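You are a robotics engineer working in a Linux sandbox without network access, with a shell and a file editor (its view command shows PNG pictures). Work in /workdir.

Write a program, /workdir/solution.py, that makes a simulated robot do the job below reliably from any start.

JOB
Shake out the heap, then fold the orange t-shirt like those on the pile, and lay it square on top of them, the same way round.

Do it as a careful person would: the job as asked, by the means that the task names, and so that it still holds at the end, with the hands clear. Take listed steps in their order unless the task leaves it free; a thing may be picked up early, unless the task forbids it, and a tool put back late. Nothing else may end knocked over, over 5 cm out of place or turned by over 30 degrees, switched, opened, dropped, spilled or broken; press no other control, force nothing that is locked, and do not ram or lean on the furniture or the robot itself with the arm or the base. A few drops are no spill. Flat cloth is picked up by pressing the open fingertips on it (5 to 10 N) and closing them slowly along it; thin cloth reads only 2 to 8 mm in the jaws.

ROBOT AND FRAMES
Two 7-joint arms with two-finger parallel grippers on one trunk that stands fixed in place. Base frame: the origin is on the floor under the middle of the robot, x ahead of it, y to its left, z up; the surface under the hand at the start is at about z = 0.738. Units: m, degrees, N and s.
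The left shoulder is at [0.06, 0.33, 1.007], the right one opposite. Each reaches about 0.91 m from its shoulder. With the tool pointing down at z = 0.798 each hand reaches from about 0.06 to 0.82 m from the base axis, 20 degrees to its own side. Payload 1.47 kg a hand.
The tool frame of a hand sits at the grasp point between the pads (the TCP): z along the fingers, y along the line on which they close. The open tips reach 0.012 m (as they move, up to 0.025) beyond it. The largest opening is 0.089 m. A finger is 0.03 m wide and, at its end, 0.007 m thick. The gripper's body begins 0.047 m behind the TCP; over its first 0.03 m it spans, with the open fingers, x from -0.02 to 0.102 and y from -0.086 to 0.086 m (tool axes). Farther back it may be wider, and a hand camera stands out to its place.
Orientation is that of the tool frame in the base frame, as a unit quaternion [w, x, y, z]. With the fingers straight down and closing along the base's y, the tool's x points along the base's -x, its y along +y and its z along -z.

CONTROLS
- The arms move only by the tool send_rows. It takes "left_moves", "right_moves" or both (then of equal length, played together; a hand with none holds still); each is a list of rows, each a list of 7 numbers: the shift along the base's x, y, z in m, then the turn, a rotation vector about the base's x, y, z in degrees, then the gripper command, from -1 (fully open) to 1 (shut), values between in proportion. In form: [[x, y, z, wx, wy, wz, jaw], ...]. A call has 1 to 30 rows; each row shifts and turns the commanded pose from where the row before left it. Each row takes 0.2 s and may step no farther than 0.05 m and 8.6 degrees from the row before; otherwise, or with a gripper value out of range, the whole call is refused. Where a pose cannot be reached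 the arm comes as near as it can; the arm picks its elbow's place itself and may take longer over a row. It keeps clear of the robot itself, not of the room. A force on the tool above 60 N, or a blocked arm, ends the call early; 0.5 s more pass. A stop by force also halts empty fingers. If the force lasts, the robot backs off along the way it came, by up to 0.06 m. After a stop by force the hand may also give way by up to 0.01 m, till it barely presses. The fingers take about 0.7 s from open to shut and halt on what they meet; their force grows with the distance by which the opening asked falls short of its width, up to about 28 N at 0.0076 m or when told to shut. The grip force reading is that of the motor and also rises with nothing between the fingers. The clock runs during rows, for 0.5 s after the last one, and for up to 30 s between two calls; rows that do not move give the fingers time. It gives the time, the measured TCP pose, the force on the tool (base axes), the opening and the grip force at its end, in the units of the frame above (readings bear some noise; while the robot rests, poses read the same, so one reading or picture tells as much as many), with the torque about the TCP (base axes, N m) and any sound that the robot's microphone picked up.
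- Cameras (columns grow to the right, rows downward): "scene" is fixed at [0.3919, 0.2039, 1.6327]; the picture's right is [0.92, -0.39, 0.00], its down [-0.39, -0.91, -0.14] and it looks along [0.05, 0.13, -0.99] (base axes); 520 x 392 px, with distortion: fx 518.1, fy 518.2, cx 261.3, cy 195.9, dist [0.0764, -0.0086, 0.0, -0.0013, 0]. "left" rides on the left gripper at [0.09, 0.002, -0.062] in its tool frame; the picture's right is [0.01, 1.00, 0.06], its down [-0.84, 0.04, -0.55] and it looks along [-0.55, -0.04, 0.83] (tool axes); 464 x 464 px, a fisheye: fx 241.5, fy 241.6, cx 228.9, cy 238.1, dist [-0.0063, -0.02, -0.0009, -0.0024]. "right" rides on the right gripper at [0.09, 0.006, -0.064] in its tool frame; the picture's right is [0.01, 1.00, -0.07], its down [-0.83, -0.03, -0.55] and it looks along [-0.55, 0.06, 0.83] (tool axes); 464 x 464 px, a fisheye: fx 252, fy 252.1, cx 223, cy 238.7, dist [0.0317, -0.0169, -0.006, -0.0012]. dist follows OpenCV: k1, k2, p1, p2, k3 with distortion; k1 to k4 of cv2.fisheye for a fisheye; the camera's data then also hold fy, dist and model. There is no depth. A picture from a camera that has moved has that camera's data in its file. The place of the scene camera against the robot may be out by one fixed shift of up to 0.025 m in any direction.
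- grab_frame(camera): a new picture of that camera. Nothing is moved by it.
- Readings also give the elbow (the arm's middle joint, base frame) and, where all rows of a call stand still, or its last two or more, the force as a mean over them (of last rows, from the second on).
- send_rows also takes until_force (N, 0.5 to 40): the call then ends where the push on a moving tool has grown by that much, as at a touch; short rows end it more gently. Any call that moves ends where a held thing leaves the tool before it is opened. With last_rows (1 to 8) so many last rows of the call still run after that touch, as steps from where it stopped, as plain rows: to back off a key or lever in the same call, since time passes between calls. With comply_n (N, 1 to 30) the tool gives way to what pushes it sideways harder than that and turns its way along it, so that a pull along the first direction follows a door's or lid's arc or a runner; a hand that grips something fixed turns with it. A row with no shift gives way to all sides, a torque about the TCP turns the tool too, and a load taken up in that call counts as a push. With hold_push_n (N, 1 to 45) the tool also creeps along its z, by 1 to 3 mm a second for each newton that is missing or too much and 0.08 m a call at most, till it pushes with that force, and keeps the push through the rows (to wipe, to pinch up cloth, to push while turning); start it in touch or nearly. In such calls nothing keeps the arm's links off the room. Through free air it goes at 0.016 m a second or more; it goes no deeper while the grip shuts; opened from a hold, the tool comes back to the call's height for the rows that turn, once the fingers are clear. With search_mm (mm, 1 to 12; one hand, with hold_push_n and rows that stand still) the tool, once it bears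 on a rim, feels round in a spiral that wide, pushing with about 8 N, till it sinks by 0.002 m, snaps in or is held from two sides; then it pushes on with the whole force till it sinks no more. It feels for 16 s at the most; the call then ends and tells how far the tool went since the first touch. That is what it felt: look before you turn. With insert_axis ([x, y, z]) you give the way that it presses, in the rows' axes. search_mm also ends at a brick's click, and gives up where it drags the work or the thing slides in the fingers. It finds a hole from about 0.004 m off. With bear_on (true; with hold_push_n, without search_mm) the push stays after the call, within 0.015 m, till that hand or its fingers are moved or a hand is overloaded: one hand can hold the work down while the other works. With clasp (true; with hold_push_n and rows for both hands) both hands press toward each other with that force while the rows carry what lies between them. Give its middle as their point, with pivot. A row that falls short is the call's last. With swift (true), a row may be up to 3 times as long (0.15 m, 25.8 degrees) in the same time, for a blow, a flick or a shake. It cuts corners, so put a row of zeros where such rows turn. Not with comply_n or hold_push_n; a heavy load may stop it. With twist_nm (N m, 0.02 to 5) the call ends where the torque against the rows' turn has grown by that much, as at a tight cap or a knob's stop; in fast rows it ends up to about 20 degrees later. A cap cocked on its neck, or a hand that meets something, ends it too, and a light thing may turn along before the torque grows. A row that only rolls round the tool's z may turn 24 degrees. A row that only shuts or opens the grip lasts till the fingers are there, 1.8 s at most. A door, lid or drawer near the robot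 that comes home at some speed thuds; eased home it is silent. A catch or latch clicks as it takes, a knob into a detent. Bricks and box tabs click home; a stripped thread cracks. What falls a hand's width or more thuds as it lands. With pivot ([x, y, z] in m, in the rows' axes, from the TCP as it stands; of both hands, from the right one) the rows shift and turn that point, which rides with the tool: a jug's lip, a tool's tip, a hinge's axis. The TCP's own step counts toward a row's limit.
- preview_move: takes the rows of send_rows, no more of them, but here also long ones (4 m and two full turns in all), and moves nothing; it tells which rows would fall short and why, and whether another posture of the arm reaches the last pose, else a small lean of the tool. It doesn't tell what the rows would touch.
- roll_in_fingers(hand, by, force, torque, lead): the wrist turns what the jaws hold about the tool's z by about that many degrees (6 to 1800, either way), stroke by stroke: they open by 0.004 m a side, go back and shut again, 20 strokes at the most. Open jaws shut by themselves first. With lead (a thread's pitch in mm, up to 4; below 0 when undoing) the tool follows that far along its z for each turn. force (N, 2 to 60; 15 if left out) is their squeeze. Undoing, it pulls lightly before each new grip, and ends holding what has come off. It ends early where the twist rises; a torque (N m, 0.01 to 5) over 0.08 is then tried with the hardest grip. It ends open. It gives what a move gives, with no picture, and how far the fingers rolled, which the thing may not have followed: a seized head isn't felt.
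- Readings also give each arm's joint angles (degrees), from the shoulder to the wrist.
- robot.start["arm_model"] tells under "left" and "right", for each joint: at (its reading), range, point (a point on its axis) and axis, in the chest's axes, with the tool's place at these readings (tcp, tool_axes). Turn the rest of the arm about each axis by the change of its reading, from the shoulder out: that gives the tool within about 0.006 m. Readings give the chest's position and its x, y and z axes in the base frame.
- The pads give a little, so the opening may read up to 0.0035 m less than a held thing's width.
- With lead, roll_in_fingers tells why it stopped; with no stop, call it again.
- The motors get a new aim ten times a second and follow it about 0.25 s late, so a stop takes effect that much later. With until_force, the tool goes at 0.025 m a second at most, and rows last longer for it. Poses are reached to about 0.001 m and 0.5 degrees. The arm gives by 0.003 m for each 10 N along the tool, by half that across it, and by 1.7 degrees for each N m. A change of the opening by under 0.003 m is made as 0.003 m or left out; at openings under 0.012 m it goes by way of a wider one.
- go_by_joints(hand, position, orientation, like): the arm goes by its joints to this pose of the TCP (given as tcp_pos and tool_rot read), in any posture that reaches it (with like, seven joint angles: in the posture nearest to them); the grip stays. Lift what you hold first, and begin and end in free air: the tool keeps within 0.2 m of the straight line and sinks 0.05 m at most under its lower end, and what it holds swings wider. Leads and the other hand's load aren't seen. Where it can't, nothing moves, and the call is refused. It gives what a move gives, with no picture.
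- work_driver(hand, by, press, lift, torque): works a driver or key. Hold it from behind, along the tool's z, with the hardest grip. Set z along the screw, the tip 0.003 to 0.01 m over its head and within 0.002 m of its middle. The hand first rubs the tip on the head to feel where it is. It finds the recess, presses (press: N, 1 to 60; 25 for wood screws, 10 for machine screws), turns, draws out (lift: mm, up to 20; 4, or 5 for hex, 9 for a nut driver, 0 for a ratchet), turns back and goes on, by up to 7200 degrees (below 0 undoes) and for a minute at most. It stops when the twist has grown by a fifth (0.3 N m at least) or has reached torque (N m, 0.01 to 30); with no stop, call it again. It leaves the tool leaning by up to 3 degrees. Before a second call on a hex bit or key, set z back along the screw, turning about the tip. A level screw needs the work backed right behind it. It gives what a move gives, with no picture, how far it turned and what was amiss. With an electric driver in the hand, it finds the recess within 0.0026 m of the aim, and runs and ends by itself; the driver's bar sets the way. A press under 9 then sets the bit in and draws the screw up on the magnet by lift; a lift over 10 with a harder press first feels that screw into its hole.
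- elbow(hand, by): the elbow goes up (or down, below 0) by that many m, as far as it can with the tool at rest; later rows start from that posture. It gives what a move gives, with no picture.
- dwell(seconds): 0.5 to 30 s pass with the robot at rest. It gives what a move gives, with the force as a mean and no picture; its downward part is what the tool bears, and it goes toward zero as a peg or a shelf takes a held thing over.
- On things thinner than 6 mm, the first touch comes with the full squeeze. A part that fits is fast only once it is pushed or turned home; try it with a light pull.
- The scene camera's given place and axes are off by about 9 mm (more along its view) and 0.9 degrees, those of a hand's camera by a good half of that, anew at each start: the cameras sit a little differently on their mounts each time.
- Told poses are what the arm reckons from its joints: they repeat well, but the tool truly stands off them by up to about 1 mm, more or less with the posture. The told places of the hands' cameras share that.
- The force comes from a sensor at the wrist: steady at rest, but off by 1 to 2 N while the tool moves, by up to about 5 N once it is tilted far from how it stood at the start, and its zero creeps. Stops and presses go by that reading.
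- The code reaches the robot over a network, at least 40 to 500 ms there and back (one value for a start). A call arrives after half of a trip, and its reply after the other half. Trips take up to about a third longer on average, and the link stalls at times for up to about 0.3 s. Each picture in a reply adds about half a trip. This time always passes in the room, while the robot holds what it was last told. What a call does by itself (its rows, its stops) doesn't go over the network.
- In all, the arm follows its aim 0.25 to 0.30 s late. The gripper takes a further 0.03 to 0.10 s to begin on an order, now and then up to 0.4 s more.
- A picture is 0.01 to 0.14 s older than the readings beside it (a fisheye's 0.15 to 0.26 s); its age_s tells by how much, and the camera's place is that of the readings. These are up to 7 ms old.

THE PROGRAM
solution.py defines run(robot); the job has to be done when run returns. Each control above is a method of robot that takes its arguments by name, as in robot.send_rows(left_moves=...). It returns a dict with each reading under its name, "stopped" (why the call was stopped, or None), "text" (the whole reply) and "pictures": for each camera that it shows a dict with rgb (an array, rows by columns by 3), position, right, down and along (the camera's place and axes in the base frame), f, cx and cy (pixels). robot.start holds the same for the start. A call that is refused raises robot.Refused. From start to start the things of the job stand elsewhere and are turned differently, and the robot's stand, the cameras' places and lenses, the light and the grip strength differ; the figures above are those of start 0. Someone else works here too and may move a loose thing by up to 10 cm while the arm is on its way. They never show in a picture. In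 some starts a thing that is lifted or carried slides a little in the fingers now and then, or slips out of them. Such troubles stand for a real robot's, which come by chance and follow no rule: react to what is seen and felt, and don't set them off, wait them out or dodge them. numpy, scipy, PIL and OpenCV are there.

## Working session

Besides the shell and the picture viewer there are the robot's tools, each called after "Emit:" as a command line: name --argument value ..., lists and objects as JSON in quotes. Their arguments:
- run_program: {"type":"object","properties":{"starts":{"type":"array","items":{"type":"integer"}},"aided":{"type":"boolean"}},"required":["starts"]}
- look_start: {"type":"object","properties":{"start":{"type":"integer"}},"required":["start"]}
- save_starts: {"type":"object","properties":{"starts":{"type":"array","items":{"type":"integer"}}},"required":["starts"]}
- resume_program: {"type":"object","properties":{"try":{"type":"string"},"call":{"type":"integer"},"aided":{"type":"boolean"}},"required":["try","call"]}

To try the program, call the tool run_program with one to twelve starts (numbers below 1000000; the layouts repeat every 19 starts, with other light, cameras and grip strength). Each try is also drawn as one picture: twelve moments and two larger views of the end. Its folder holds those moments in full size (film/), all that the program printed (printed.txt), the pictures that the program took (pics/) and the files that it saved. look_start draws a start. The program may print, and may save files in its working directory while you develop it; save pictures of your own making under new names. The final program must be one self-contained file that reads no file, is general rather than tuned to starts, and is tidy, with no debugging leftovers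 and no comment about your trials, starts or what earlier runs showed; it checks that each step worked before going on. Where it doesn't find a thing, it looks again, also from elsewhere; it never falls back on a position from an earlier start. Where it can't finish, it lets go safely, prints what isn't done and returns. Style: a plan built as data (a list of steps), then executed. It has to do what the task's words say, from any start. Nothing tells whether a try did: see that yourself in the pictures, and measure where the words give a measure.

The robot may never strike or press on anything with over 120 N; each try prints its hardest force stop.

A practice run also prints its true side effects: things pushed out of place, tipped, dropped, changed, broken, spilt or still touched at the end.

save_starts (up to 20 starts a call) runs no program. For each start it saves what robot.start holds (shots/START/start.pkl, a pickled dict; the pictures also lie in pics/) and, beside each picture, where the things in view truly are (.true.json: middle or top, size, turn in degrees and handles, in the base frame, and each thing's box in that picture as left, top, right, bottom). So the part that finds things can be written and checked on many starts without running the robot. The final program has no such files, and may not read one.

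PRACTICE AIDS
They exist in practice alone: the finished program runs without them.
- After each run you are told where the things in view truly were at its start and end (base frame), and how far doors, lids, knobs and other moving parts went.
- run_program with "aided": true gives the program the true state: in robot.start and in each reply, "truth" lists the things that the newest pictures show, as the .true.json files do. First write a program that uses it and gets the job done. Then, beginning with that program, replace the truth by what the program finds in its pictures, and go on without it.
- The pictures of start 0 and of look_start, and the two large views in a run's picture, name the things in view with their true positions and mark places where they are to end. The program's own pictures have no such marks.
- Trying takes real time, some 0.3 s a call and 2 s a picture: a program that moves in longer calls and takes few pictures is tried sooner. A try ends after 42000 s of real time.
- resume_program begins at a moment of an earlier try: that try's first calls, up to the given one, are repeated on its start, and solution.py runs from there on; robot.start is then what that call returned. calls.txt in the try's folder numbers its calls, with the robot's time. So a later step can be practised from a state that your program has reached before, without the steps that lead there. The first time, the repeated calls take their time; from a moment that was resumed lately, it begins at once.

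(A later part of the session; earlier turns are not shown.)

View /tmp/m.png

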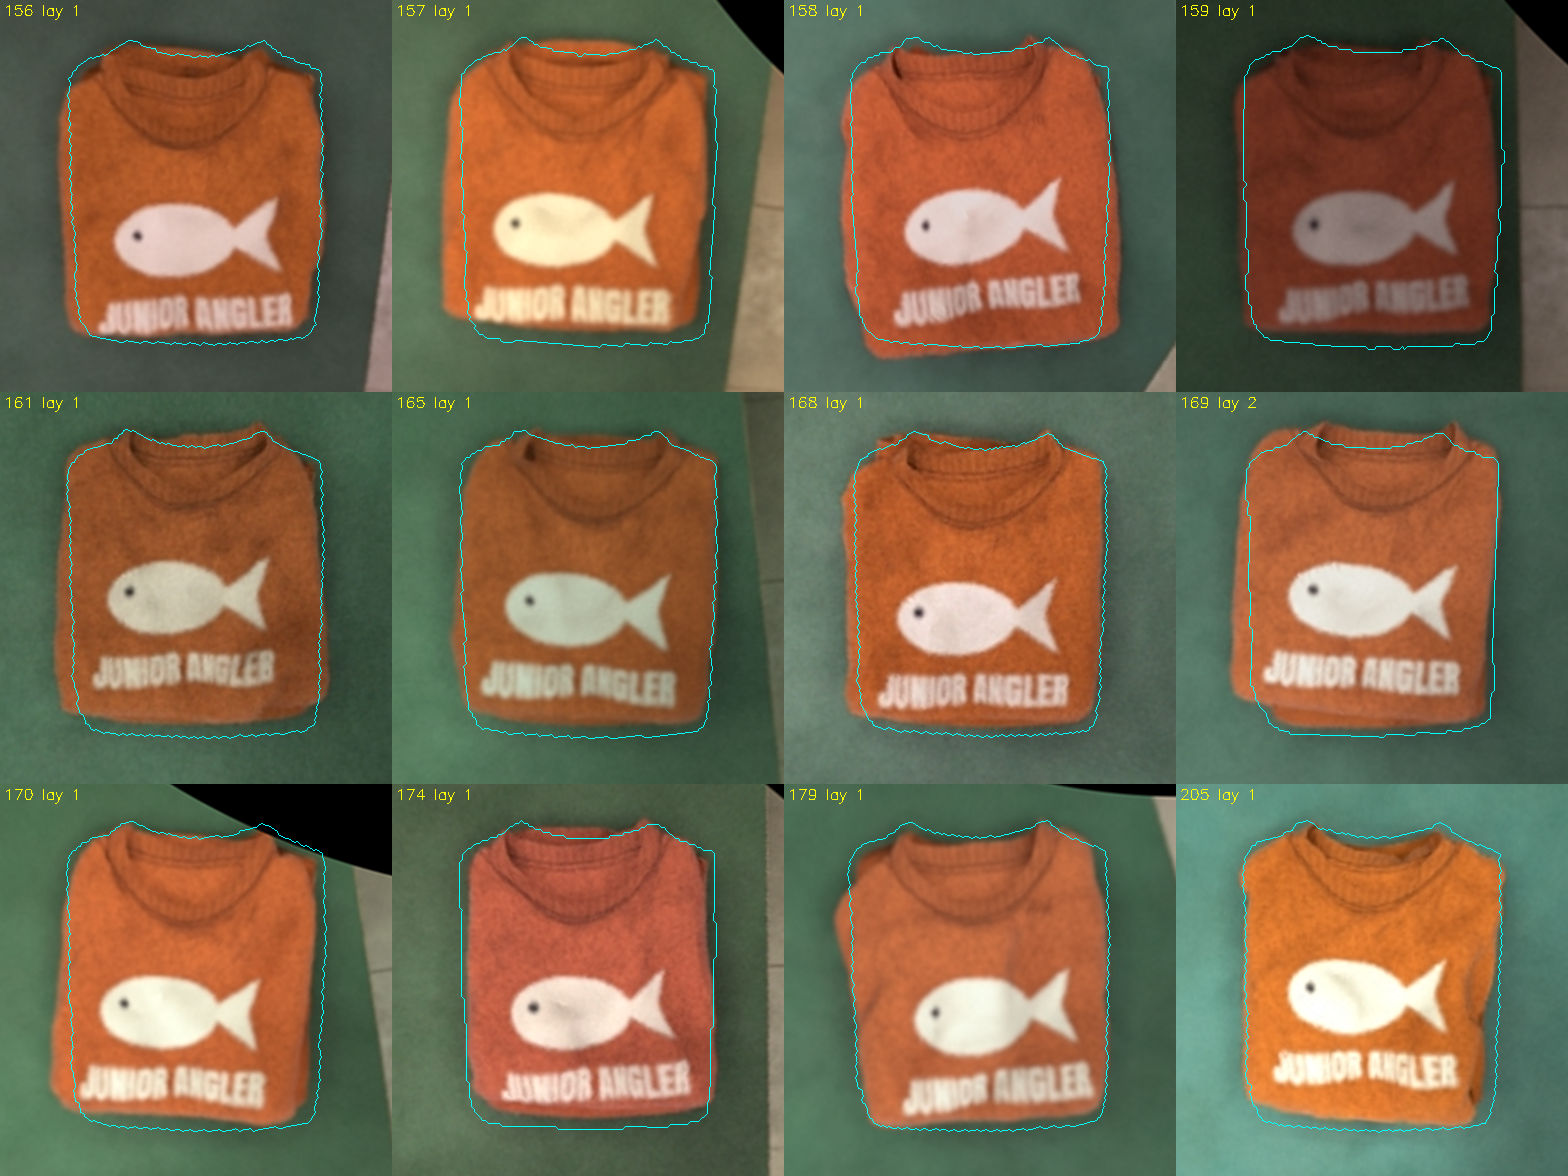

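```bash
cd /workdir && cmp solution.py dev/final_v4.py && cmp solution.py runs/028_start156/solution.py && echo "identical to the validated build"; grep -nE '^(import|from) ' solution.py; grep -nE '\bopen\(|pickle|truth|DEV|note\(|show\(|imwrite|/workdir|trial|start [0-9]' solution.py; echo "--- comments"; grep -nE '#' solution.py | cut -c1-170; wc -l solution.py
```

```text
identical to the validated build
2:from collections import namedtuple
3:from contextlib import suppress
5:import cv2
6:import numpy as np
7:from scipy import ndimage as ndi
8:from scipy.optimize import least_squares
9:from scipy.spatial.transform import Rotation
--- comments
13:WRIST_BACK, WRIST_SIDE = 0.247, 0.076   # from the TCP to the wrist, along and across the tool
14:LEAST_REACH, EASY_REACH, FULL_REACH = 0.16, 0.612, 0.638    # from the shoulder to the wrist
16:TIP = 0.0245                            # nearly shut fingertips, beyond the TCP
23:# ---------------------------------------------------------------- geometry
95:# ---------------------------------------------------------------- arms
191:# ---------------------------------------------------------------- pictures as maps of the table
194:MAP_X, MAP_Y = 1.1, 1.3                 # the map's far left corner
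361:        self.mark = None                # the points of the print on top, in its own coordinates
409:# ---------------------------------------------------------------- the shirt's cut
410:# Shirt coordinates: across the shirt to the right, and along it toward the collar, from the back of the neck.
415:CUT_ORIGIN = np.array([0.55, 0.7])      # where the cut is drawn in the map
518:# ---------------------------------------------------------------- looking round
523:PILE_GIVE = 0.003                       # how far a light touch dents the pile
524:# Looks at the pile: the hand's turn from the arm's heading, its offset to the right and ahead, and its height.
640:# ---------------------------------------------------------------- handling the cloth
642:RIGHT_REACH, HIGH_REACH = 0.825, 0.86    # with the fingers leaning: on the table, and at the shoulder's height
643:ASIDE = {"left": (0, 0), "right": (0, -0.05)}   # above a grip, to keep the arms apart
644:HANG = 0.53                             # the shirt's length when it hangs by a corner
645:SEAM = np.array([0.14, -0.062])         # where a shoulder is held
647:LENGTHWISE = toward(80)                 # the way that the shirt is drawn out on the table
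648:CREASE = 0.085                          # from the shirt's middle to where a side is folded in
649:BESIDE_NECK, BELOW_NECK = {"left": 0.055, "right": -0.055}, 0.06    # where the folded shirt is held
651:PATIENCE = 3600                         # seconds after which the shirt is not shaken out again
652:# What two hands lay down, from the right hand: its outline, their span, their first and last lean, and the right one's next place.
827:            side = creased      # doubled along a diagonal, it may hide its print
1106:# ---------------------------------------------------------------- the plan
1108:# Each step checks its own result. One that has used up its tries sends the job back to the step named in "back".
1155 solution.py
```

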